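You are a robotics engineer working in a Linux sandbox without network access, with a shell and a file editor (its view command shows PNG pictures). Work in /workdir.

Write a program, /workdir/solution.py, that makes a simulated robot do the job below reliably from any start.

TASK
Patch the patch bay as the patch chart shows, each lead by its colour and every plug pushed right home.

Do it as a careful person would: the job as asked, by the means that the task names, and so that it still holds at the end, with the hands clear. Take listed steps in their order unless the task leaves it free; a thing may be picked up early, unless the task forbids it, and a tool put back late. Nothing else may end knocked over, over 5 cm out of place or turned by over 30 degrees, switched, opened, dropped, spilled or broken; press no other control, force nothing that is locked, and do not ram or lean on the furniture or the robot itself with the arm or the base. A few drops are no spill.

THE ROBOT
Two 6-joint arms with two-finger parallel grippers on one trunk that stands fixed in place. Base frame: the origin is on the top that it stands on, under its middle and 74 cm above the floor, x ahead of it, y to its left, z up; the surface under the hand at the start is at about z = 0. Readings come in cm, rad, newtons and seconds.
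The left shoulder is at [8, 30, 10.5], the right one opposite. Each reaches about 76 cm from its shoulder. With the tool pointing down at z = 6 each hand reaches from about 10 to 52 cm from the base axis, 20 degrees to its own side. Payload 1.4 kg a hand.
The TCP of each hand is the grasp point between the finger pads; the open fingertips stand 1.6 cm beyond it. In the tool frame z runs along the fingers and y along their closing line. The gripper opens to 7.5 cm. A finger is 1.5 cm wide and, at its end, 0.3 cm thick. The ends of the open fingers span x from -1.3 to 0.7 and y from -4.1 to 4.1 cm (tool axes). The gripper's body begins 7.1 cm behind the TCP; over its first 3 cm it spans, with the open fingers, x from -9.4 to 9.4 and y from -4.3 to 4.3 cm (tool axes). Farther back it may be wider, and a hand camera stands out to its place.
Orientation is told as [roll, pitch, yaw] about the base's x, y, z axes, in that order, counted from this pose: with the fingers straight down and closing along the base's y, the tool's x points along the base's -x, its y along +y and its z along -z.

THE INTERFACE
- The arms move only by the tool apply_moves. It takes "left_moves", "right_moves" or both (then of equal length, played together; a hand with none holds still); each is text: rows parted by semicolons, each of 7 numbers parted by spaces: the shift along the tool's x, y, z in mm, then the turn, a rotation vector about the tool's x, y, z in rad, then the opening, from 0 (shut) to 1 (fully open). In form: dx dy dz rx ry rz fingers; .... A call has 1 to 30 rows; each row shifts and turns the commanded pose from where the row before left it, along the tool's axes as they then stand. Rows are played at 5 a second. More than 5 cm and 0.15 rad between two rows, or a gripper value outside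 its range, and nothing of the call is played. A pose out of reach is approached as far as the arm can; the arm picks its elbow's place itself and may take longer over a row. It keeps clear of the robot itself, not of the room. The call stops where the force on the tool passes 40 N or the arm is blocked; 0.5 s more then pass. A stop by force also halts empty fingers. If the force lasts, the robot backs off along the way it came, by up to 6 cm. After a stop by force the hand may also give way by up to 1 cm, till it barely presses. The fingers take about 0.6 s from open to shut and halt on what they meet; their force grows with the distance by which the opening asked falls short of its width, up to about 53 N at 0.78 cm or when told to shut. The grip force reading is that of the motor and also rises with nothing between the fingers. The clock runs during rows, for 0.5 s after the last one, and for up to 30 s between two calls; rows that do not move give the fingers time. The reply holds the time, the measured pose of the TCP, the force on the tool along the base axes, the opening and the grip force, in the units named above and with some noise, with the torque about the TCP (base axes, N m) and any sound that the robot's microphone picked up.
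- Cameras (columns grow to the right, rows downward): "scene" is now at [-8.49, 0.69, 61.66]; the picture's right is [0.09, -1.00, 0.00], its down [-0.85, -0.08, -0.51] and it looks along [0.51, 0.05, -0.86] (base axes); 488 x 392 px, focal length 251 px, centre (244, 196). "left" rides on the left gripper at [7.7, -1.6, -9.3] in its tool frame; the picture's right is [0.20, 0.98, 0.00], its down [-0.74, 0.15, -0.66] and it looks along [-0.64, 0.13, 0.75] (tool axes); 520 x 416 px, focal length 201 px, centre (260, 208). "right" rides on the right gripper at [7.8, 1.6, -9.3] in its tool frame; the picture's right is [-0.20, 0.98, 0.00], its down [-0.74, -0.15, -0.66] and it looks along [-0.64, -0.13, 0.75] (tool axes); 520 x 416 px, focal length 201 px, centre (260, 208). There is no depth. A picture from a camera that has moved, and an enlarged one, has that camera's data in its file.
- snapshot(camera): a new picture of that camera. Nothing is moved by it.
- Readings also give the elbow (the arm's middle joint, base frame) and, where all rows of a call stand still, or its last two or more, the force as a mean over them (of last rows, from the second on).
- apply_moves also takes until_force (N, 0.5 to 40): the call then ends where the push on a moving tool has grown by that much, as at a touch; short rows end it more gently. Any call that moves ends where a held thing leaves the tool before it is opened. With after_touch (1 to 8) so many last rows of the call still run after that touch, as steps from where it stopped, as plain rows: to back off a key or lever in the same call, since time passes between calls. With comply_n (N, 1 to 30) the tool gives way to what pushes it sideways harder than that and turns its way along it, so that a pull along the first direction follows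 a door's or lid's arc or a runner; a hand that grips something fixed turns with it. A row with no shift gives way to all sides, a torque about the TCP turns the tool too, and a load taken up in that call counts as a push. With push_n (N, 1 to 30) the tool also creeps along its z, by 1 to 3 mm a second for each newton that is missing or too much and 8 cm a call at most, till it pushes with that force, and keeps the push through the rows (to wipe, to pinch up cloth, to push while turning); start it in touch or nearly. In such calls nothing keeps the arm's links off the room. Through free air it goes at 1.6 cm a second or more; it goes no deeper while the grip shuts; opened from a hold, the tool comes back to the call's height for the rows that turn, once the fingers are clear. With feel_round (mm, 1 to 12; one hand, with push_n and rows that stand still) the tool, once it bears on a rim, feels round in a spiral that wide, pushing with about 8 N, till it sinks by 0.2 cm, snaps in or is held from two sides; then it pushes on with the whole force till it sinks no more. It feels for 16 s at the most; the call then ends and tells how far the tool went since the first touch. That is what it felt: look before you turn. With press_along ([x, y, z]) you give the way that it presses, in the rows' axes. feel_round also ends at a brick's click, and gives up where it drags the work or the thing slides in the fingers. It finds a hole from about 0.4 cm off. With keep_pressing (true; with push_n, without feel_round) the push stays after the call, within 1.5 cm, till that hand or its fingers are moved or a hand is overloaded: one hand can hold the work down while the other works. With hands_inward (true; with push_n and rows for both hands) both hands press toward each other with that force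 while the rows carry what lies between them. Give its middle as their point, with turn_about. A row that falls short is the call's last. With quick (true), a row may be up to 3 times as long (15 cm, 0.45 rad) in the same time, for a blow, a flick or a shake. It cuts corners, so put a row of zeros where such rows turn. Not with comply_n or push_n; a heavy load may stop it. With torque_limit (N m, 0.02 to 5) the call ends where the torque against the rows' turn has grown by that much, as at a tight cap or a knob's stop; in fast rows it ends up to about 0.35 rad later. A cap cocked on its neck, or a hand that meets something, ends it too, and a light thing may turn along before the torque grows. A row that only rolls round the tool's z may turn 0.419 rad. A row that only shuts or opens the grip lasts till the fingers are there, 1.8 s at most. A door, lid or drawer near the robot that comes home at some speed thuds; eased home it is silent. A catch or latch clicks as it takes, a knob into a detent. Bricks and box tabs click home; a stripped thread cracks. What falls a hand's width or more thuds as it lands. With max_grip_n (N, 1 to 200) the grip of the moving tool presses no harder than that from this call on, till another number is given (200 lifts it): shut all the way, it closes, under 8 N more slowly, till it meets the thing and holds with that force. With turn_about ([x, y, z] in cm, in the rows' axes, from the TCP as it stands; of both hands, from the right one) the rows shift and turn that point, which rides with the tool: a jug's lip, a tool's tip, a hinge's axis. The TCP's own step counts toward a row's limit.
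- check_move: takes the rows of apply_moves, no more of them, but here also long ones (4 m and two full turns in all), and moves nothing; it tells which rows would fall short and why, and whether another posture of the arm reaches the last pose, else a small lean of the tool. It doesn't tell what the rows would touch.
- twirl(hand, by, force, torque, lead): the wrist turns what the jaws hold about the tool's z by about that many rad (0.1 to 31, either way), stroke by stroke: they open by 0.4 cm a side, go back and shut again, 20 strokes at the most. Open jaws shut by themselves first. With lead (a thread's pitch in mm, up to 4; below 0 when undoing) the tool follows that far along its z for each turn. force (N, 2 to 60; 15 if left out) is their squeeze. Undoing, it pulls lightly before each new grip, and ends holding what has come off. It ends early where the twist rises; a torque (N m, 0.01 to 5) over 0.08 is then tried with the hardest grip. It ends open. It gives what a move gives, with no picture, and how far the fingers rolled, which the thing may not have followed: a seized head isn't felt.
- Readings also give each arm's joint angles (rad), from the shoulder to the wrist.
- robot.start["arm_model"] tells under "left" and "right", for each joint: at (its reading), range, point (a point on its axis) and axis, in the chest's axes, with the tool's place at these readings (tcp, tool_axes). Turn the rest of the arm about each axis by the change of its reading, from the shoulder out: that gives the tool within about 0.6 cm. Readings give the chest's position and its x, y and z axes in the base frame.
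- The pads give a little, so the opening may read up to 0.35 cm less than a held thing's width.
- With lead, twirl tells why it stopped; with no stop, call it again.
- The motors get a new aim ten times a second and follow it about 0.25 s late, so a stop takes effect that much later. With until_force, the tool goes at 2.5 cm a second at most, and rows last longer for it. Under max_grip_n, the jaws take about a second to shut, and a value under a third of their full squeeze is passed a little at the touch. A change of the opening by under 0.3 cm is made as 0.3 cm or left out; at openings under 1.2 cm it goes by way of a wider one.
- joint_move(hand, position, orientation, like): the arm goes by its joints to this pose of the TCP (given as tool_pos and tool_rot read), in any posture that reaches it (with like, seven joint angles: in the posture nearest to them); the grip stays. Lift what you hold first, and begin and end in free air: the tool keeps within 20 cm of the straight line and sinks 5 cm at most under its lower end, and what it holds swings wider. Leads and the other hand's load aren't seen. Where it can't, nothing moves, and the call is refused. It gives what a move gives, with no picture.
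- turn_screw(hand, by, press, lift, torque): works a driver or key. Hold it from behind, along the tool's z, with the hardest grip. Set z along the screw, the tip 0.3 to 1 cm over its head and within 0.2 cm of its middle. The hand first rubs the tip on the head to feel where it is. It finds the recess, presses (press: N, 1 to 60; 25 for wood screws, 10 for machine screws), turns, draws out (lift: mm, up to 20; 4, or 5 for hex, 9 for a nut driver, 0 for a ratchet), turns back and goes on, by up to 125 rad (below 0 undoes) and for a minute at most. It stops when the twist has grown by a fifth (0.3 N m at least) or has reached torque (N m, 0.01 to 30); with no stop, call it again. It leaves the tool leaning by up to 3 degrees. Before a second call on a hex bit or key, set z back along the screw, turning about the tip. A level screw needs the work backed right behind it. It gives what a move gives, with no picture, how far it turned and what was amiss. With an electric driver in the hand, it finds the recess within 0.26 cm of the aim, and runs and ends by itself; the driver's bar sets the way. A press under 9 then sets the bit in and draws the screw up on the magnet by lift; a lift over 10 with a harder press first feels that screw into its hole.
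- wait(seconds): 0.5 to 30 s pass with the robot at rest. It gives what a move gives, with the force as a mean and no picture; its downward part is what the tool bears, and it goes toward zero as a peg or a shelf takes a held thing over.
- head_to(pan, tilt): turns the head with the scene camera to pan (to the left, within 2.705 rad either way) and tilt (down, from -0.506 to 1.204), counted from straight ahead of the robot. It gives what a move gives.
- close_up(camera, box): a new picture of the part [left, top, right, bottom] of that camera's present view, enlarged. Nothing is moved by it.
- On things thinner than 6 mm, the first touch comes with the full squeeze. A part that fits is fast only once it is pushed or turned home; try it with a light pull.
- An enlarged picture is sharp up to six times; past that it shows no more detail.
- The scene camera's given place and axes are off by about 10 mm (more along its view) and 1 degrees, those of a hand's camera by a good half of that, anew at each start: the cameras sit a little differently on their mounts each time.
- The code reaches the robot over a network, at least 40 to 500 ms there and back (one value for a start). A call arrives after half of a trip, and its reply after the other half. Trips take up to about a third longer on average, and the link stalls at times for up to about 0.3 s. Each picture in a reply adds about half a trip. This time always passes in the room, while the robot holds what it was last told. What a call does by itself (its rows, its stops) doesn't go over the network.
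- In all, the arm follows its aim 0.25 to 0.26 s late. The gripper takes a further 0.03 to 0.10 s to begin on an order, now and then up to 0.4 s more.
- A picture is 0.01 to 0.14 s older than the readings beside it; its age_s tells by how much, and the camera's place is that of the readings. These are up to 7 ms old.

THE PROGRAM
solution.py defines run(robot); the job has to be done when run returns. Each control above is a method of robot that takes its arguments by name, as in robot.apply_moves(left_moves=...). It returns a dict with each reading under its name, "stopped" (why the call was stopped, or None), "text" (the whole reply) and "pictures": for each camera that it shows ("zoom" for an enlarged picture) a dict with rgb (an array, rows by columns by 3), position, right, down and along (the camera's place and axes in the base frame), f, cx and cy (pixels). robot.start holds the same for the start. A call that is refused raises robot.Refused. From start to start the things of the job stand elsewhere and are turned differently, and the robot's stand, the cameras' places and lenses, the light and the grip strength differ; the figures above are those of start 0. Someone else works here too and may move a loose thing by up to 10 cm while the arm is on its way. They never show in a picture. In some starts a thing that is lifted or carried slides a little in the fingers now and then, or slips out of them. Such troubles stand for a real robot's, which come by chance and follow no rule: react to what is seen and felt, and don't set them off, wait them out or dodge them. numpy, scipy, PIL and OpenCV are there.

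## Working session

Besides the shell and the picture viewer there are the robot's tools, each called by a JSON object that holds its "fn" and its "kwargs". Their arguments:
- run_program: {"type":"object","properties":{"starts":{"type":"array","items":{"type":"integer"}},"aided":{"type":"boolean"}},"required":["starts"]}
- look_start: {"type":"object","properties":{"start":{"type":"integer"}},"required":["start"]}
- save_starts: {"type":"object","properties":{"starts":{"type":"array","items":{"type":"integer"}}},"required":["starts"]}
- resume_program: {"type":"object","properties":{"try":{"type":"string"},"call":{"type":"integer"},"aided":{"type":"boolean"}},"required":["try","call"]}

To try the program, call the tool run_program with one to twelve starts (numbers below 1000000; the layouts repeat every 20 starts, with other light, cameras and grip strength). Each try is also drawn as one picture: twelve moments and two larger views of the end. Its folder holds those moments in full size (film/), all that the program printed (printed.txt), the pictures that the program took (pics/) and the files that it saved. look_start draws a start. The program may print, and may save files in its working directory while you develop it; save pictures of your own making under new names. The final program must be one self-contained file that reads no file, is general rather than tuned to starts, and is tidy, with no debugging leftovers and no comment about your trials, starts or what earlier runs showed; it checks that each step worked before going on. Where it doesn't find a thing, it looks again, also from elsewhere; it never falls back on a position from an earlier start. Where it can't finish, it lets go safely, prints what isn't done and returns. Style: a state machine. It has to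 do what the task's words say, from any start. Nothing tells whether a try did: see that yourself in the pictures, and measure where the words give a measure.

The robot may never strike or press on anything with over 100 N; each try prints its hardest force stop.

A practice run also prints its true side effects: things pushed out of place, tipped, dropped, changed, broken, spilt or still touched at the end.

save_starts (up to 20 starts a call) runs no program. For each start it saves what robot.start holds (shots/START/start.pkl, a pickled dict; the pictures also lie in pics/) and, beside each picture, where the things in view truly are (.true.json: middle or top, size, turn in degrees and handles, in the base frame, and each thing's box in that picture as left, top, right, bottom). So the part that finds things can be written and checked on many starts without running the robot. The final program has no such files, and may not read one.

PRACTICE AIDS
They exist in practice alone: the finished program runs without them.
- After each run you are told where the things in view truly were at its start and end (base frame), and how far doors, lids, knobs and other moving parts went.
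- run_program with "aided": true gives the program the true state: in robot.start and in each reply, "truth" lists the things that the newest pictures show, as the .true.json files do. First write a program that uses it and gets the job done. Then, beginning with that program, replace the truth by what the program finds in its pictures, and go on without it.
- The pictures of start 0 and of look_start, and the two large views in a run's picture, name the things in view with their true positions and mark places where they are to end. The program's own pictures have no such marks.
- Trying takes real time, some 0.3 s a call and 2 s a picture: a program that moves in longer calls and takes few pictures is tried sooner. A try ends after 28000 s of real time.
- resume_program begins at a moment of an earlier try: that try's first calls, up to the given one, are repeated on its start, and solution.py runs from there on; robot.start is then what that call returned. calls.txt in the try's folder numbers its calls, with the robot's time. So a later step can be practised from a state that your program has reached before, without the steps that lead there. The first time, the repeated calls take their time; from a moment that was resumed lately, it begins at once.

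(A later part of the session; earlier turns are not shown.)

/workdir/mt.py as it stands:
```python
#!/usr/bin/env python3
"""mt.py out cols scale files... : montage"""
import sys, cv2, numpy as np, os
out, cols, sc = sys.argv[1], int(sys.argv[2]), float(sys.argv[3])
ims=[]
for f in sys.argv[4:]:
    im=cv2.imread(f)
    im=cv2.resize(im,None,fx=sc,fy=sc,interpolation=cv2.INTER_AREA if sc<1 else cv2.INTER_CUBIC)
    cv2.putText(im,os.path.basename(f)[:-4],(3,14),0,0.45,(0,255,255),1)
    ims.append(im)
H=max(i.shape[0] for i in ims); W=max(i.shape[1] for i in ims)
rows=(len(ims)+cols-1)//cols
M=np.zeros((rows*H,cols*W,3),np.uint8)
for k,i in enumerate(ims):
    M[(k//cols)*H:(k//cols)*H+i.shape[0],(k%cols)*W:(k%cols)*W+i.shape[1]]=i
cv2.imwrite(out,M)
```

{"fn": "run_program", "kwargs": {"starts": [108,148,128,134,123,131,133]}}

```text
start 108: the program ran to its end; ended at 412 s after 264 calls; force stops 0; side effects: none; picture: runs/044_start108/film.png
truly, at the start (base frame, cm): red lead middle [46.2, 27.2, 0.6]; red plug middle [39.2, 26.7, 0.7], turned -83.0 degrees; red plug middle [39.7, 22.4, 0.7], turned -83.0 degrees; blue lead middle [33.8, 29.0, 0.3]; blue plug middle [22.6, 30.2, 0.7], turned -92.0 degrees; blue plug middle [22.4, 25.8, 0.7], turned -92.0 degrees; yellow lead middle [50.9, -23.9, 0.6]; yellow plug middle [41.9, -17.2, 0.8], turned 48.0 degrees; yellow plug middle [39.7, -22.4, 0.7], turned 86.0 degrees; green lead middle [45.0, -32.7, 0.3]; green plug middle [33.4, -31.0, 0.7], turned -88.0 degrees; green plug middle [33.8, -35.4, 0.7], turned -88.0 degrees; white lead middle [32.2, 37.8, 0.3]; tailpiece middle [43.1, -39.0, 0.7], turned -90.0 degrees; guitar bridge middle [30.5, -39.0, 0.7], turned -90.0 degrees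; pickup ring middle [42.7, -45.3, 0.5], turned -90.0 degrees
truly, at the end (base frame, cm): red lead middle [25.2, -6.7, 1.2]; red plug middle [15.9, -6.1, 0.7], turned 81.0 degrees; red plug middle [24.5, -7.6, 0.7], turned 157.0 degrees; blue lead middle [33.9, 29.0, 0.3]; blue plug middle [22.9, 30.2, 0.7], turned -93.0 degrees; blue plug middle [22.3, 25.7, 0.7], turned -85.0 degrees; yellow lead middle [50.9, -23.9, 0.6]; yellow plug middle [41.9, -17.2, 0.8], turned 48.0 degrees; yellow plug middle [39.7, -22.4, 0.7], turned 86.0 degrees; green lead middle [45.0, -32.7, 0.3]; green plug middle [33.4, -31.0, 0.7], turned -88.0 degrees; green plug middle [33.8, -35.4, 0.7], turned -88.0 degrees; white lead middle [32.2, 37.8, 0.3]; white plug middle [21.2, 41.4, 0.7], turned -97.0 degrees; white plug middle [20.6, 37.1, 0.7], turned -97.0 degrees; guitar bridge middle [30.5, -39.0, 0.7], turned -90.0 degrees
Chart (back jack, front jack): {'red': (1, 3), 'blue': (2, 1), 'yellow': (3, 5), 'green': (5, 2), 'white': (6, 4)}
TAKE: the left hand doesn't get round the red plug
TAKE: the left hand doesn't get round the red plug
TAKE: the left hand doesn't get round the red plug
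TAKE: a move was cut short: out of reach
TAKE: the red plug has left the fingers
Not done: red in back jack 1, red in front jack 3

start 148: the program ran to its end; ended at 417 s after 265 calls; force stops 1, the hardest at 40 N; side effects: pb red b is still touched; pb red lead is still touched; picture: runs/044_start148/film.png
truly, at the start (base frame, cm): red lead middle [46.2, 27.2, 0.6]; red plug middle [39.2, 26.7, 0.7], turned -83.0 degrees; red plug middle [39.7, 22.4, 0.7], turned -83.0 degrees; blue lead middle [33.8, 29.0, 0.3]; blue plug middle [22.6, 30.2, 0.7], turned -92.0 degrees; blue plug middle [22.4, 25.8, 0.7], turned -92.0 degrees; yellow lead middle [50.9, -23.9, 0.6]; yellow plug middle [41.9, -17.2, 0.8], turned 48.0 degrees; yellow plug middle [39.7, -22.4, 0.7], turned 86.0 degrees; green lead middle [45.0, -32.7, 0.3]; green plug middle [33.4, -31.0, 0.7], turned -88.0 degrees; green plug middle [33.8, -35.4, 0.7], turned -88.0 degrees; white lead middle [32.2, 37.8, 0.3]; tailpiece middle [43.1, -39.0, 0.7], turned -90.0 degrees; guitar bridge middle [30.5, -39.0, 0.7], turned -90.0 degrees; pickup ring middle [42.7, -45.3, 0.5], turned -90.0 degrees
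truly, at the end (base frame, cm): red lead middle [17.0, 15.2, 6.8]; red plug middle [18.3, 12.4, 0.7], turned -64.0 degrees; blue lead middle [33.9, 28.8, 0.3]; yellow lead middle [50.9, -23.9, 0.6]; yellow plug middle [41.9, -17.2, 0.8], turned 48.0 degrees; yellow plug middle [39.7, -22.4, 0.7], turned 86.0 degrees; green lead middle [45.0, -32.7, 0.3]; green plug middle [33.4, -31.0, 0.7], turned -88.0 degrees; green plug middle [33.8, -35.4, 0.7], turned -88.0 degrees; white lead middle [32.2, 37.8, 0.3]; white plug middle [21.2, 41.4, 0.7], turned -97.0 degrees; patch bay middle [37.4, 1.3, 3.0], turned -79.0 degrees; guitar bridge middle [30.5, -39.0, 0.7], turned -90.0 degrees; pickup ring middle [30.5, -45.3, 0.5], turned -90.0 degrees; tailpiece middle [43.1, -39.0, 0.7], turned -90.0 degrees; pickup middle [30.2, -53.3, 1.4], turned -86.0 degrees
Chart (back jack, front jack): {'red': (1, 3), 'blue': (2, 1), 'yellow': (3, 5), 'green': (5, 2), 'white': (6, 4)}
STRETCH: the left hand can't get at the loose plug
STRETCH: the left hand can't get at the loose plug
STRETCH: the left hand can't get at the loose plug
APPROACH: the red plug isn't where it was seen
APPROACH: the red plug isn't where it was seen
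STRETCH: the right hand can't get at the loose plug
STRETCH: the right hand hasn't got the red plug: its fingers are 0.0 cm apart
STRETCH: the right hand can't get at the loose plug
STRETCH: the right hand can't get at the loose plug
Not done: red in back jack 1, red in front jack 3

start 128: the program ran to its end; ended at 220 s after 141 calls; force stops 0; side effects: none; picture: runs/044_start128/film.png
truly, at the start (base frame, cm): red lead middle [46.2, 27.2, 0.6]; red plug middle [39.2, 26.7, 0.7], turned -83.0 degrees; red plug middle [39.7, 22.4, 0.7], turned -83.0 degrees; blue lead middle [33.8, 29.0, 0.3]; blue plug middle [22.6, 30.2, 0.7], turned -92.0 degrees; blue plug middle [22.4, 25.8, 0.7], turned -92.0 degrees; yellow lead middle [50.9, -23.9, 0.6]; yellow plug middle [41.9, -17.2, 0.8], turned 48.0 degrees; yellow plug middle [39.7, -22.4, 0.7], turned 86.0 degrees; green lead middle [45.0, -32.7, 0.3]; green plug middle [33.4, -31.0, 0.7], turned -88.0 degrees; green plug middle [33.8, -35.4, 0.7], turned -88.0 degrees; white lead middle [32.2, 37.8, 0.3]; white plug middle [20.6, 37.1, 0.7], turned -97.0 degrees; tailpiece middle [43.1, -39.0, 0.7], turned -90.0 degrees; guitar bridge middle [30.5, -39.0, 0.7], turned -90.0 degrees
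truly, at the end (base frame, cm): red lead middle [46.2, 27.2, 0.6]; red plug middle [39.2, 26.7, 0.7], turned -83.0 degrees; red plug middle [39.7, 22.4, 0.7], turned -83.0 degrees; blue lead middle [33.8, 29.0, 0.3]; blue plug middle [22.6, 30.2, 0.7], turned -92.0 degrees; blue plug middle [22.4, 25.8, 0.7], turned -92.0 degrees; yellow lead middle [50.9, -23.9, 0.6]; yellow plug middle [42.0, -17.2, 0.8], turned 48.0 degrees; yellow plug middle [39.8, -22.0, 0.7], turned 83.0 degrees; green lead middle [38.2, 2.5, 9.4]; green plug middle [40.9, -4.1, 6.4], turned -25.0 degrees; green plug middle [33.7, 6.7, 6.4], turned 74.0 degrees; white lead middle [32.2, 37.8, 0.3]; white plug middle [21.2, 41.4, 0.7], turned -97.0 degrees; white plug middle [20.6, 37.1, 0.7], turned -97.0 degrees; guitar bridge middle [30.5, -39.0, 0.7], turned -90.0 degrees
Chart (back jack, front jack): {'red': (1, 3), 'blue': (2, 1), 'yellow': (3, 5), 'green': (5, 2), 'white': (6, 4)}
All leads are patched.

start 134: the program ran to its end; ended at 193 s after 133 calls; force stops 0; side effects: none; picture: runs/044_start134/film.png
truly, at the start (base frame, cm): red lead middle [41.0, 25.0, 0.3]; red plug middle [29.4, 23.8, 0.7], turned -73.0 degrees; red plug middle [30.7, 19.6, 0.7], turned -73.0 degrees; blue lead middle [28.9, 28.0, 0.3]; blue plug middle [17.3, 27.2, 0.7], turned -75.0 degrees; blue plug middle [18.4, 22.9, 0.7], turned -75.0 degrees; yellow lead middle [43.4, -22.9, 0.3]; yellow plug middle [32.6, -18.6, 0.7], turned -101.0 degrees; yellow plug middle [31.8, -22.9, 0.7], turned -100.0 degrees; green lead middle [32.4, -27.8, 0.3]; green plug middle [20.8, -28.8, 0.7], turned -74.0 degrees; green plug middle [22.0, -33.1, 0.7], turned -74.0 degrees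; white lead middle [36.2, 39.1, 0.3]; white plug middle [25.3, 43.3, 0.7], turned -100.0 degrees; white plug middle [24.6, 38.9, 0.7], turned -100.0 degrees; tailpiece middle [43.1, -39.0, 0.7], turned -90.0 degrees
truly, at the end (base frame, cm): red lead middle [41.0, 25.0, 0.3]; red plug middle [29.4, 23.8, 0.7], turned -73.0 degrees; red plug middle [30.7, 19.6, 0.7], turned -73.0 degrees; blue lead middle [28.9, 28.0, 0.3]; blue plug middle [17.3, 27.2, 0.7], turned -75.0 degrees; blue plug middle [18.4, 22.9, 0.7], turned -75.0 degrees; yellow lead middle [43.4, -22.9, 0.3]; yellow plug middle [32.6, -18.6, 0.7], turned -101.0 degrees; yellow plug middle [31.8, -22.9, 0.7], turned -100.0 degrees; green lead middle [36.7, 0.4, 11.6]; green plug middle [36.7, -5.1, 6.4], turned -12.0 degrees; green plug middle [28.7, 5.1, 6.4], turned 55.0 degrees; white lead middle [36.2, 39.1, 0.3]; white plug middle [25.3, 43.3, 0.7], turned -100.0 degrees; white plug middle [24.6, 38.9, 0.7], turned -100.0 degrees; guitar bridge middle [30.5, -39.0, 0.7], turned -90.0 degrees
Chart (back jack, front jack): {'red': (1, 3), 'blue': (2, 1), 'yellow': (3, 5), 'green': (5, 2), 'white': (6, 4)}
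All leads are patched.

start 123: the program ran to its end; ended at 176 s after 132 calls; force stops 0; side effects: none; picture: runs/044_start123/film.png
truly, at the start (base frame, cm): red lead middle [27.8, 14.2, 0.9]; red plug middle [21.3, 13.4, 0.7], turned -118.0 degrees; red plug middle [19.3, 9.6, 0.7], turned -118.0 degrees; blue lead middle [50.2, 29.6, 0.3]; blue plug middle [39.8, 34.8, 0.7], turned -106.0 degrees; blue plug middle [38.6, 30.6, 0.7], turned -106.0 degrees; yellow lead middle [29.4, -9.8, 0.3]; yellow plug middle [18.1, -12.6, 0.7], turned -65.0 degrees; yellow plug middle [20.0, -16.6, 0.7], turned -65.0 degrees; green lead middle [35.8, -32.5, 0.3]; green plug middle [25.3, -27.7, 0.7], turned -104.0 degrees; green plug middle [24.2, -31.9, 0.7], turned -104.0 degrees; white lead middle [33.8, 22.9, 0.3]; white plug middle [25.3, 30.8, 0.7], turned -122.0 degrees; white plug middle [23.0, 27.1, 0.7], turned -122.0 degrees; tailpiece middle [43.1, -39.0, 0.7], turned -90.0 degrees
truly, at the end (base frame, cm): red lead middle [27.8, 14.2, 0.9]; red plug middle [21.3, 13.4, 0.7], turned -118.0 degrees; red plug middle [19.3, 9.6, 0.7], turned -118.0 degrees; blue lead middle [50.2, 29.6, 0.3]; blue plug middle [39.8, 34.8, 0.7], turned -106.0 degrees; blue plug middle [38.6, 30.6, 0.7], turned -106.0 degrees; yellow lead middle [29.4, -9.7, 0.3]; yellow plug middle [18.1, -12.6, 0.7], turned -65.0 degrees; yellow plug middle [19.7, -16.1, 0.7], turned -67.0 degrees; green lead middle [36.0, 0.7, 9.2]; green plug middle [40.3, -5.8, 6.4], turned -61.0 degrees; green plug middle [32.9, 4.9, 6.4], turned 93.0 degrees; white lead middle [33.8, 22.9, 0.3]; white plug middle [25.3, 30.8, 0.7], turned -122.0 degrees; white plug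 middle [23.0, 27.1, 0.7], turned -122.0 degrees; guitar bridge middle [30.5, -39.0, 0.7], turned -90.0 degrees
Chart (back jack, front jack): {'red': (1, 3), 'blue': (2, 1), 'yellow': (3, 5), 'green': (5, 2), 'white': (6, 4)}
All leads are patched.

start 131: the program ran to its end; ended at 196 s after 146 calls; force stops 0; side effects: none; picture: runs/044_start131/film.png
truly, at the start (base frame, cm): red lead middle [47.5, 21.9, 0.3]; red plug middle [37.2, 24.0, 0.7], turned -94.0 degrees; red plug middle [36.9, 19.6, 0.7], turned -94.0 degrees; blue lead middle [50.3, 30.4, 0.3]; blue plug middle [38.9, 33.1, 0.7], turned -92.0 degrees; blue plug middle [38.8, 28.7, 0.7], turned -92.0 degrees; yellow lead middle [44.9, -20.2, 0.3]; yellow plug middle [33.9, -18.4, 0.7], turned -90.0 degrees; yellow plug middle [33.9, -22.8, 0.7], turned -90.0 degrees; green lead middle [47.5, -35.2, 0.3]; green plug middle [38.5, -28.3, 0.7], turned -122.0 degrees; green plug middle [36.2, -32.0, 0.7], turned -122.0 degrees; white lead middle [27.4, 26.3, 0.3]; white plug middle [16.4, 30.1, 0.7], turned -98.0 degrees; white plug middle [15.8, 25.7, 0.7], turned -98.0 degrees; tailpiece middle [43.1, -39.0, 0.7], turned -90.0 degrees
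truly, at the end (base frame, cm): red lead middle [46.6, 21.5, 0.3]; red plug middle [35.7, 21.2, 0.7], turned -82.0 degrees; red plug middle [36.8, 19.6, 0.7], turned -94.0 degrees; blue lead middle [32.2, 6.8, 9.8]; blue plug middle [35.6, 5.5, 6.4], turned 126.0 degrees; blue plug middle [32.1, 10.8, 6.4], turned 149.0 degrees; yellow lead middle [44.9, -20.2, 0.3]; yellow plug middle [33.9, -18.4, 0.7], turned -90.0 degrees; yellow plug middle [33.9, -22.8, 0.7], turned -90.0 degrees; green lead middle [47.5, -35.2, 0.3]; green plug middle [38.5, -28.3, 0.7], turned -122.0 degrees; green plug middle [36.2, -32.0, 0.7], turned -122.0 degrees; white lead middle [27.3, 26.3, 0.3]; white plug middle [16.3, 30.1, 0.7], turned -98.0 degrees; white plug middle [15.8, 25.7, 0.7], turned -98.0 degrees; guitar bridge middle [30.5, -39.0, 0.7], turned -90.0 degrees
Chart (back jack, front jack): {'red': (1, 3), 'blue': (2, 1), 'yellow': (3, 5), 'green': (5, 2), 'white': (6, 4)}
All leads are patched.

start 133: the program ran to its end; ended at 366 s after 294 calls; force stops 0; side effects: none; picture: runs/044_start133/film.png
truly, at the start (base frame, cm): red lead middle [52.8, 15.9, 0.3]; red plug middle [43.6, 23.0, 0.7], turned -117.0 degrees; red plug middle [41.6, 19.1, 0.7], turned -117.0 degrees; blue lead middle [33.7, 28.6, 0.3]; blue plug middle [22.2, 30.2, 0.7], turned -87.0 degrees; blue plug middle [22.4, 25.8, 0.7], turned -87.0 degrees; yellow lead middle [43.3, -21.1, 0.3]; yellow plug middle [34.9, -17.9, 0.7], turned -125.0 degrees; yellow plug middle [32.4, -21.5, 0.7], turned -125.0 degrees; green lead middle [29.2, -33.6, 0.3]; green plug middle [21.0, -25.6, 0.7], turned -127.0 degrees; green plug middle [18.3, -29.1, 0.7], turned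 -127.0 degrees; white lead middle [34.4, 38.1, 0.3]; white plug middle [23.2, 41.1, 0.7], turned -94.0 degrees; white plug middle [22.9, 36.7, 0.7], turned -94.0 degrees; tailpiece middle [43.1, -39.0, 0.7], turned -90.0 degrees
truly, at the end (base frame, cm): red lead middle [52.8, 15.9, 0.3]; red plug middle [43.6, 23.0, 0.7], turned -117.0 degrees; red plug middle [41.6, 19.1, 0.7], turned -117.0 degrees; blue lead middle [33.6, 27.9, 0.3]; blue plug middle [22.2, 27.5, 0.7], turned -80.0 degrees; blue plug middle [22.4, 26.0, 0.7], turned -92.0 degrees; yellow lead middle [43.3, -21.1, 0.3]; yellow plug middle [34.9, -17.9, 0.7], turned -125.0 degrees; yellow plug middle [32.4, -21.5, 0.7], turned -125.0 degrees; green lead middle [29.2, -33.6, 0.3]; green plug middle [21.0, -25.6, 0.7], turned -127.0 degrees; green plug middle [18.3, -29.1, 0.7], turned -127.0 degrees; white lead middle [33.0, -4.4, 9.8]; white plug middle [31.2, -8.6, 6.4], turned 109.0 degrees; white plug middle [26.5, -0.4, 6.4], turned -159.0 degrees; guitar bridge middle [30.5, -39.0, 0.7], turned -90.0 degrees
Chart (back jack, front jack): {'red': (1, 3), 'blue': (2, 1), 'yellow': (3, 5), 'green': (5, 2), 'white': (6, 4)}
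ENTER: the white plug doesn't find its jack
ENTER: the white plug doesn't find its jack
All leads are patched.
```

```bash
cd /workdir; for s in 108 148 128 134 123 131 133; do echo "--- $s"; grep -E "^(drawn|draw |stretch|SETBACK|NOTE|===== (DRAW|REVISIT|SHIFT|SEARCH|STRETCH|PULL))|pic [0-9]+ (clamp|stretched)" runs/044_start$s/log.txt | cut -c1-200; done
```

```text
--- 108
===== SHIFT red None 35.30
NOTE gap 2.03
NOTE gap 2.30
SETBACK TAKE the left hand doesn't get round the red plug
NOTE stalled
SETBACK TAKE the left hand doesn't get round the red plug
NOTE stalled
NOTE stalled
NOTE gap 2.57
SETBACK TAKE the left hand doesn't get round the red plug
NOTE stalled
NOTE gap 2.42
SETBACK TAKE a move was cut short: out of reach
SETBACK TAKE the red plug has left the fingers
--- 148
===== DRAW red None 57.40
draw [19.86  3.62 33.6 ] 70 [ 20.   -24.35   7.74] 90 [ 0.    0.71 -0.71] likely [20.  -6.   0.7] False
drawn [  4.92 -10.82   0.  ] -45 [ 7.18 -4.92  0.  ]
drawn [  5.06 -11.87   0.  ] -45 [ 6.13 -5.06  0.  ]
===== STRETCH red None 76.10
SETBACK STRETCH the left hand can't get at the loose plug
===== DRAW red None 78.00
draw [19.86  3.62 33.6 ] 70 [ 20.   -24.35   7.74] 90 [ 0.    0.71 -0.71] likely [20.  -6.   0.7] False
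drawn [  5.35 -10.63   0.  ] -45 [ 7.37 -5.35  0.  ]
drawn [  5.35 -11.78   0.  ] -45 [ 6.22 -5.35  0.  ]
===== STRETCH red None 101.70
SETBACK STRETCH the left hand can't get at the loose plug
===== DRAW red None 103.80
draw [19.86  3.62 33.6 ] 70 [ 20.   -24.35   7.74] 90 [ 0.    0.71 -0.71] likely [20.  -6.   0.7] False
drawn [  5.35 -10.75   0.  ] -45 [ 7.25 -5.35  0.  ]
drawn [  5.35 -11.91  -0.  ] -45 [ 6.09 -5.35 -0.  ]
===== STRETCH red None 126.40
SETBACK STRETCH the left hand can't get at the loose plug
===== DRAW red None 128.40
draw [17.86  9.62 33.6 ] 70 [ 18.   -18.35   7.74] 90 [ 0.    0.71 -0.71] likely [18.   0.   0.7] False
drawn [  5.93 -11.58  -0.  ] -45 [ 6.42 -5.93 -0.  ]
drawn [  5.78 -11.57   0.  ] -45 [ 6.43 -5.78  0.  ]
===== STRETCH red None 151.10
stretch [26.84 -8.51  8.4 ] [25.93 -9.42  1.57] [-0.18 -0.18 -0.97] [17.96  7.38  2.37] [-0.   -0.26 -0.97] clear 0.59
  pic 29 clamp
  pic 30 clamped
  pic 31 stretched
  pic 32 stretched
SETBACK APPROACH the red plug isn't where it was seen
===== DRAW red None 181.20
draw [17.86  9.62 33.6 ] 70 [ 18.   -18.35   7.74] 90 [ 0.    0.71 -0.71] likely [18.   0.   0.7] False
drawn [ 5.09 -6.69  0.  ] -30 [11.31 -5.09  0.  ]
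drawn [ 4.95 -6.81 -0.  ] -37 [11.19 -4.95 -0.  ]
===== STRETCH red None 203.20
stretch [25.09 -4.31  8.58] [24.72 -4.55  1.6 ] [-0.07 -0.05 -1.  ] [17.53  6.92  2.4 ] [-0.03 -0.08 -1.  ] clear 1.89
  pic 39 clamp
  pic 40 clamped
  pic 41 stretched
  pic 42 stretched
SETBACK APPROACH the red plug isn't where it was seen
===== DRAW red None 306.90
draw [ 17.83 -15.52  33.52] -70 [18.   12.35  7.74] -90 [ 0.   -0.71 -0.71] likely [18.  -6.   0.7] False
drawn [-0.3   9.63 -0.  ] -53 [ 8.37 -0.3  -0.  ]
drawn [-0.42 10.47  0.  ] 112 [ 7.53 -0.42  0.  ]
===== STRETCH red None 326.20
SETBACK STRETCH the right hand can't get at the loose plug
===== DRAW red None 328.40
draw [ 17.83 -15.52  33.52] -70 [18.   12.35  7.74] -90 [ 0.   -0.71 -0.71] likely [18.  -6.   0.7] False
drawn [0.08 9.52 0.  ] -53 [8.48 0.08 0.  ]
drawn [0.08 9.16 0.  ] 112 [8.84 0.08 0.  ]
===== STRETCH red None 350.80
stretch [15.96  1.03  7.62] [18.07  2.97  1.52] [ 0.42  0.39 -0.82] [ 18.32 -10.42   2.32] [-0.2   0.54 -0.82] clear -0.23
  pic 65 clamp
  pic 66 clamped
SETBACK STRETCH the right hand hasn't got the red plug: its fingers are 0.0 cm apart
===== DRAW red None 368.30
draw [ 17.83 -15.52  33.52] -70 [18.   12.35  7.74] -90 [ 0.   -0.71 -0.71] likely [18.  -6.   0.7] False
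drawn [-0.17  9.4  -0.  ] -53 [ 8.6  -0.17 -0.  ]
drawn [-0.3  10.35  0.  ] 112 [ 7.65 -0.3   0.  ]
===== STRETCH red None 389.40
SETBACK STRETCH the right hand can't get at the loose plug
===== DRAW red None 391.60
draw [17.86 -9.62 33.6 ] -70 [18.   18.35  7.74] -90 [ 0.   -0.71 -0.71] likely [18.   0.   0.7] False
drawn [-0.79  9.45  0.  ] -60 [ 8.55 -0.79  0.  ]
drawn [-0.29 11.17  0.  ] 112 [ 6.83 -0.29  0.  ]
===== STRETCH red None 414.50
SETBACK STRETCH the right hand can't get at the loose plug
--- 128
===== DRAW green None 66.60
draw [ 17.83 -15.52  33.52] -70 [18.   12.35  7.74] -90 [ 0.   -0.71 -0.71] likely [18.  -6.   0.7] False
drawn [-4.73  2.52 -0.  ] -15 [15.48 -4.73 -0.  ]
--- 134
===== DRAW green None 61.90
draw [ 15.83 -18.52  33.52] -70 [16.    9.35  7.74] -90 [ 0.   -0.71 -0.71] likely [16.  -9.   0.7] False
drawn [ 3.91  1.27 -0.  ] 15 [16.73  3.91 -0.  ]
--- 123
===== DRAW green None 56.80
draw [ 17.83 -15.52  33.52] -70 [18.   12.35  7.74] -90 [ 0.   -0.71 -0.71] likely [18.  -6.   0.7] False
drawn [-4.54  1.72  0.  ] -22 [16.28 -4.54  0.  ]
--- 131
===== DRAW blue None 62.70
draw [15.83 18.52 33.52] 70 [16.19 -8.95  7.8 ] 15 [ 0.  0. -1.] likely [16.   9.   0.7] False
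drawn [-1.02 -3.    0.  ] 0 [15.    1.02  0.  ]
--- 133
===== DRAW white None 66.10
draw [15.83 18.52 33.52] 70 [16.   -9.35  7.74] 90 [ 0.    0.71 -0.71] likely [16.   9.   0.7] False
drawn [2.33 7.06 0.  ] -7 [25.06 -2.33  0.  ]
SETBACK ENTER the white plug doesn't find its jack
SETBACK ENTER the white plug doesn't find its jack
```

```bash
cd /workdir && rm -f v/a.png; r=runs/044_start148; sed -n '/===== STRETCH red None 151/,/===== DRAW red None 181/p' $r/log.txt | cut -c1-170; ls $r | grep jpg | sed -n 24,46p | tr '\n' ' '; python3 mt.py v/a.png 4 0.92 $r/m028_survey.jpg $r/m029_clamp.jpg $r/m030_clamped.jpg $r/m031_stretched.jpg $r/m032_stretched.jpg $r/m033_hover.jpg $r/m041_stretched.jpg $r/m042_stretched.jpg
```

```text
===== STRETCH red None 151.10
stretch [26.84 -8.51  8.4 ] [25.93 -9.42  1.57] [-0.18 -0.18 -0.97] [17.96  7.38  2.37] [-0.   -0.26 -0.97] clear 0.59
  mv 158.2 l [26.49 -8.43  8.13] lag [ 0.09 -0.27 -0.02] F [-4  7 -2] gap 4.59
  pic 29 clamp
  mv 160.8 l [25.62 -9.39  2.09] lag [ 0.21  0.16 -1.31] F [ 4 -9  6] gap 4.59
  mv 162.0 l [26.02 -9.84  2.02] lag [-0.19  0.61 -1.24] F [-2  2  4] gap 0.48
  pic 30 clamped
  mv 166.9 l [17.95  7.14  2.42] lag [0.17 0.4  0.02] F [ 3 -6  0] gap 0.48
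  mv 167.7 l [17.95  6.96  2.42] lag [0.   0.18 0.  ] F [ 0 -2  1] gap 0.48
  pic 31 stretched
  mv 168.9 l [17.95  6.97  2.42] lag [0.   0.17 0.  ] F [ 0 -1  2] gap 3.48
  mv 170.3 l [17.8   7.05  7.45] lag [ 0.21 -0.2   0.53] F [ 1  0 -3] gap 3.48
  pic 32 stretched
===== APPROACH red None 170.30
grasp True -3.20 left [17.82  8.08  1.59] [ 0.17 -0.   -0.98] 2.20 bias [0. 0. 0.]
  mv 171.9 l [16.37  4.63  8.3 ] lag [ 0.17 -0.11  0.12] F [ 1  4 -2] gap 3.48
  pic 33 hover
hover ()
lying () None
  pic 34 lying
SETBACK APPROACH the red plug isn't where it was seen
===== RECOVER red None 171.90
  mv 172.8 l [16.32  4.58  8.3 ] lag [0.05 0.05 0.  ] F [ 0 -4  1] gap 3.48
  mv 173.8 l [16.31  4.58  8.3 ] lag [0.06 0.05 0.  ] F [ 1 -1  1] gap 2.49
  mv 175.2 l [15.18  5.11 13.24] lag [ 0.16 -0.06  0.55] F [ 1  1 -2] gap 2.49
  mv 180.4 l [25.59 29.93 32.07] lag [ 0.28  0.06 -0.05] F [ 0 -3  3] gap 2.49
  mv 181.2 r [ 17.81 -17.63   8.96] lag [ 0.07 -0.03  0.05] F [ 2 -1  1] gap 1.26
===== DRAW red None 181.20
m024_survey.jpg m025_survey.jpg m026_survey.jpg m027_survey.jpg m028_survey.jpg m029_clamp.jpg m030_clamped.jpg m031_stretched.jpg m032_stretched.jpg m033_hover.jpg m034_lying.jpg m035_survey.jpg m036_survey.jpg m037_survey.jpg m038_survey.jpg m039_clamp.jpg m040_clamped.jpg m041_stretched.jpg m042_stretched.jpg m043_hover.jpg m044_lying.jpg m045_bay.jpg m046_survey.jpg 
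```

View /workdir/v/a.png

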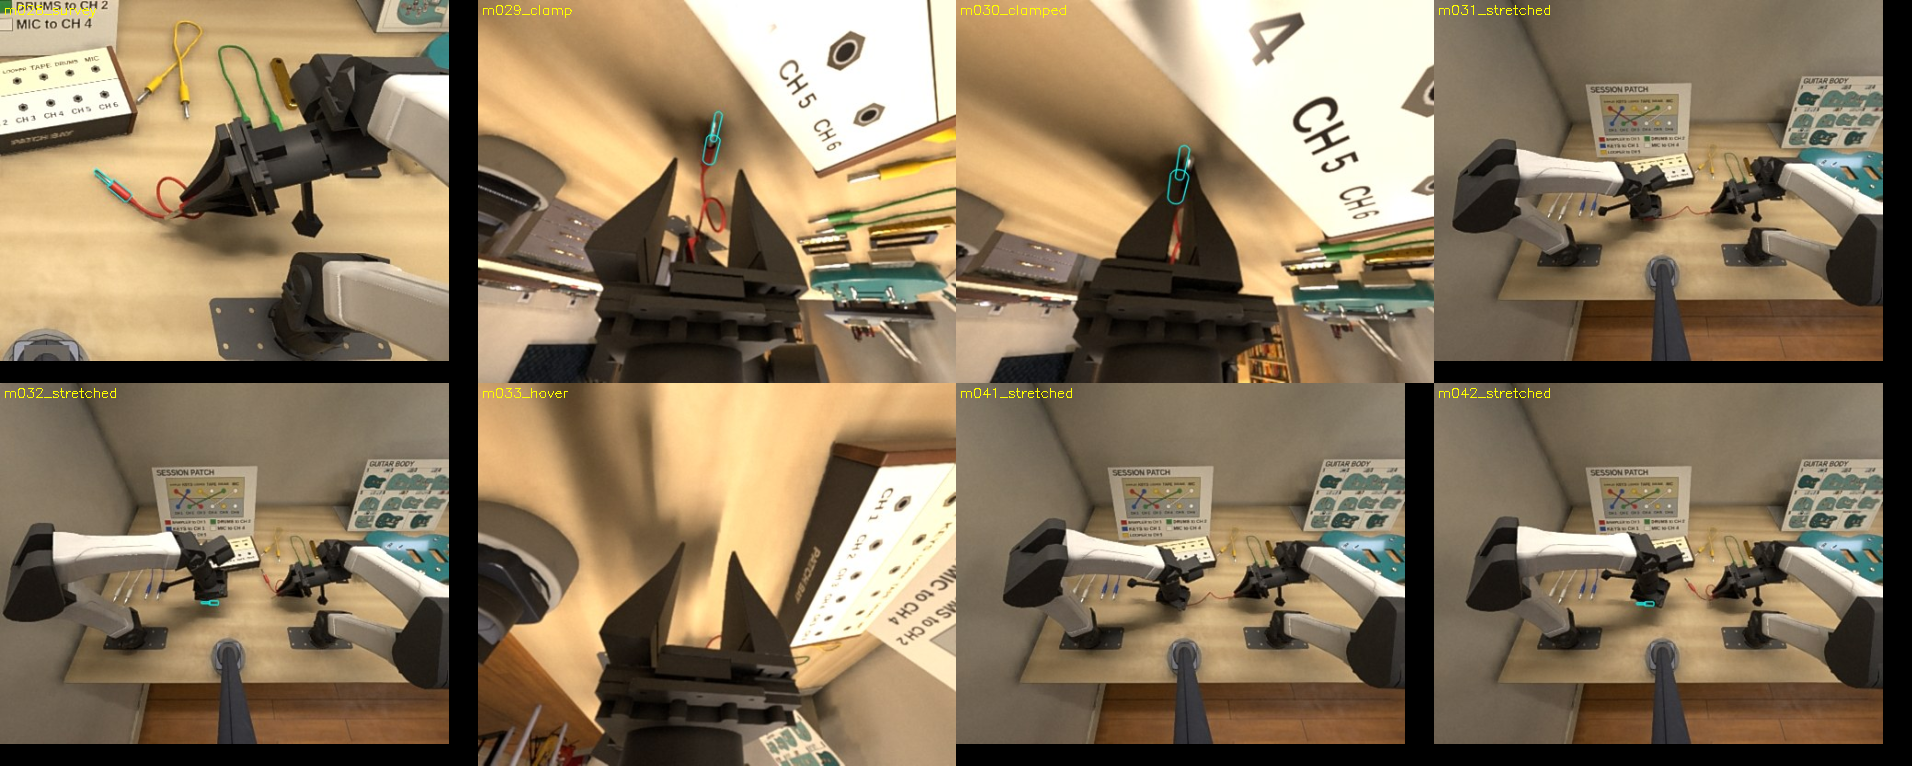

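```bash
cd /workdir && rm -f v/a.png; r=runs/044_start148; q=runs/044_start108; grep -E "^(offer|NOTE|meeting|SETBACK|=====|grasp)|pic [0-9]+ (offer|survey)" $q/log.txt | sed -n 1,48p | cut -c1-150; python3 mt.py v/a.png 4 0.92 $r/m061_survey.jpg $r/m063_survey.jpg $r/m065_clamp.jpg $r/m066_clamped.jpg $(ls $q/m*_offer*.jpg | sed -n '1p;3p;6p;9p')
```

```text
===== SET_UP None None 0.00
===== SURVEY None None 14.40
  pic 4 survey
  pic 5 survey
===== APPROACH red None 14.40
grasp False -2.70 left [40.74 27.01  1.6 ] [ 0.  0. -1.] 2.80 bias [0. 0. 0.]
===== PICK red None 25.30
grasp False -2.70 left [40.74 27.01  1.6 ] [ 0.  0. -1.] 2.80 bias [-0.37  0.01 -0.  ]
grasp False -2.70 left [40.69 27.02  1.68] [ 0.06  0.01 -1.  ] 2.80 bias [-0.48 -0.17  0.  ]
===== SHIFT red None 35.30
===== SURVEY red None 42.90
  pic 9 survey
  pic 10 survey
===== APPROACH red None 46.90
grasp True -2.30 right [21.5  10.71  1.6 ] [ 0.1   0.04 -0.99] 2.20 bias [0. 0. 0.]
===== PICK red None 54.50
grasp True -2.10 right [20.16 12.45  1.59] [-0.07  0.16 -0.98] 2.20 bias [0. 0. 0.]
grasp True -1.90 right [19.95 12.85  1.51] [ 0.07  0.02 -1.  ] 2.20 bias [0.03 0.05 0.  ]
===== OFFER red None 63.80
meeting [20. -6. 12.] -85
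===== TAKE red None 68.60
  pic 13 offer
offer [-4.12  0.68  5.79] [ 0.38 -0.03  0.92]
  pic 14 offer
offer [-2.5   0.7   2.08] [0.39 0.02 0.92]
  pic 15 offer
offer [-0.95  0.26  0.73] [ 0.41 -0.01  0.91]
  pic 16 offer
offer [-0.41  0.17  0.6 ] [0.39 0.01 0.92]
  pic 17 offer
offer [0.05 0.22 0.48] [0.42 0.01 0.91]
NOTE gap 2.03
  pic 18 offer
offer [-4.36  0.65  4.8 ] [ 0.47 -0.03  0.88]
  pic 19 offer
offer [-1.9  -0.18  1.83] [ 0.44 -0.01  0.9 ]
  pic 20 offer
offer [-1.1   0.08  0.94] [0.42 0.02 0.91]
  pic 21 offer
offer [-0.65  0.11  0.82] [0.43 0.   0.9 ]
  pic 22 offer
offer [0.01 0.13 0.54] [ 0.54 -0.02  0.84]
NOTE gap 2.30
  pic 23 offer
offer [-4.22  0.53  3.54] [ 0.26 -0.02  0.97]
  pic 24 offer
offer [-1.51  0.28  1.72] [0.55 0.09 0.83]
  pic 25 offer
```

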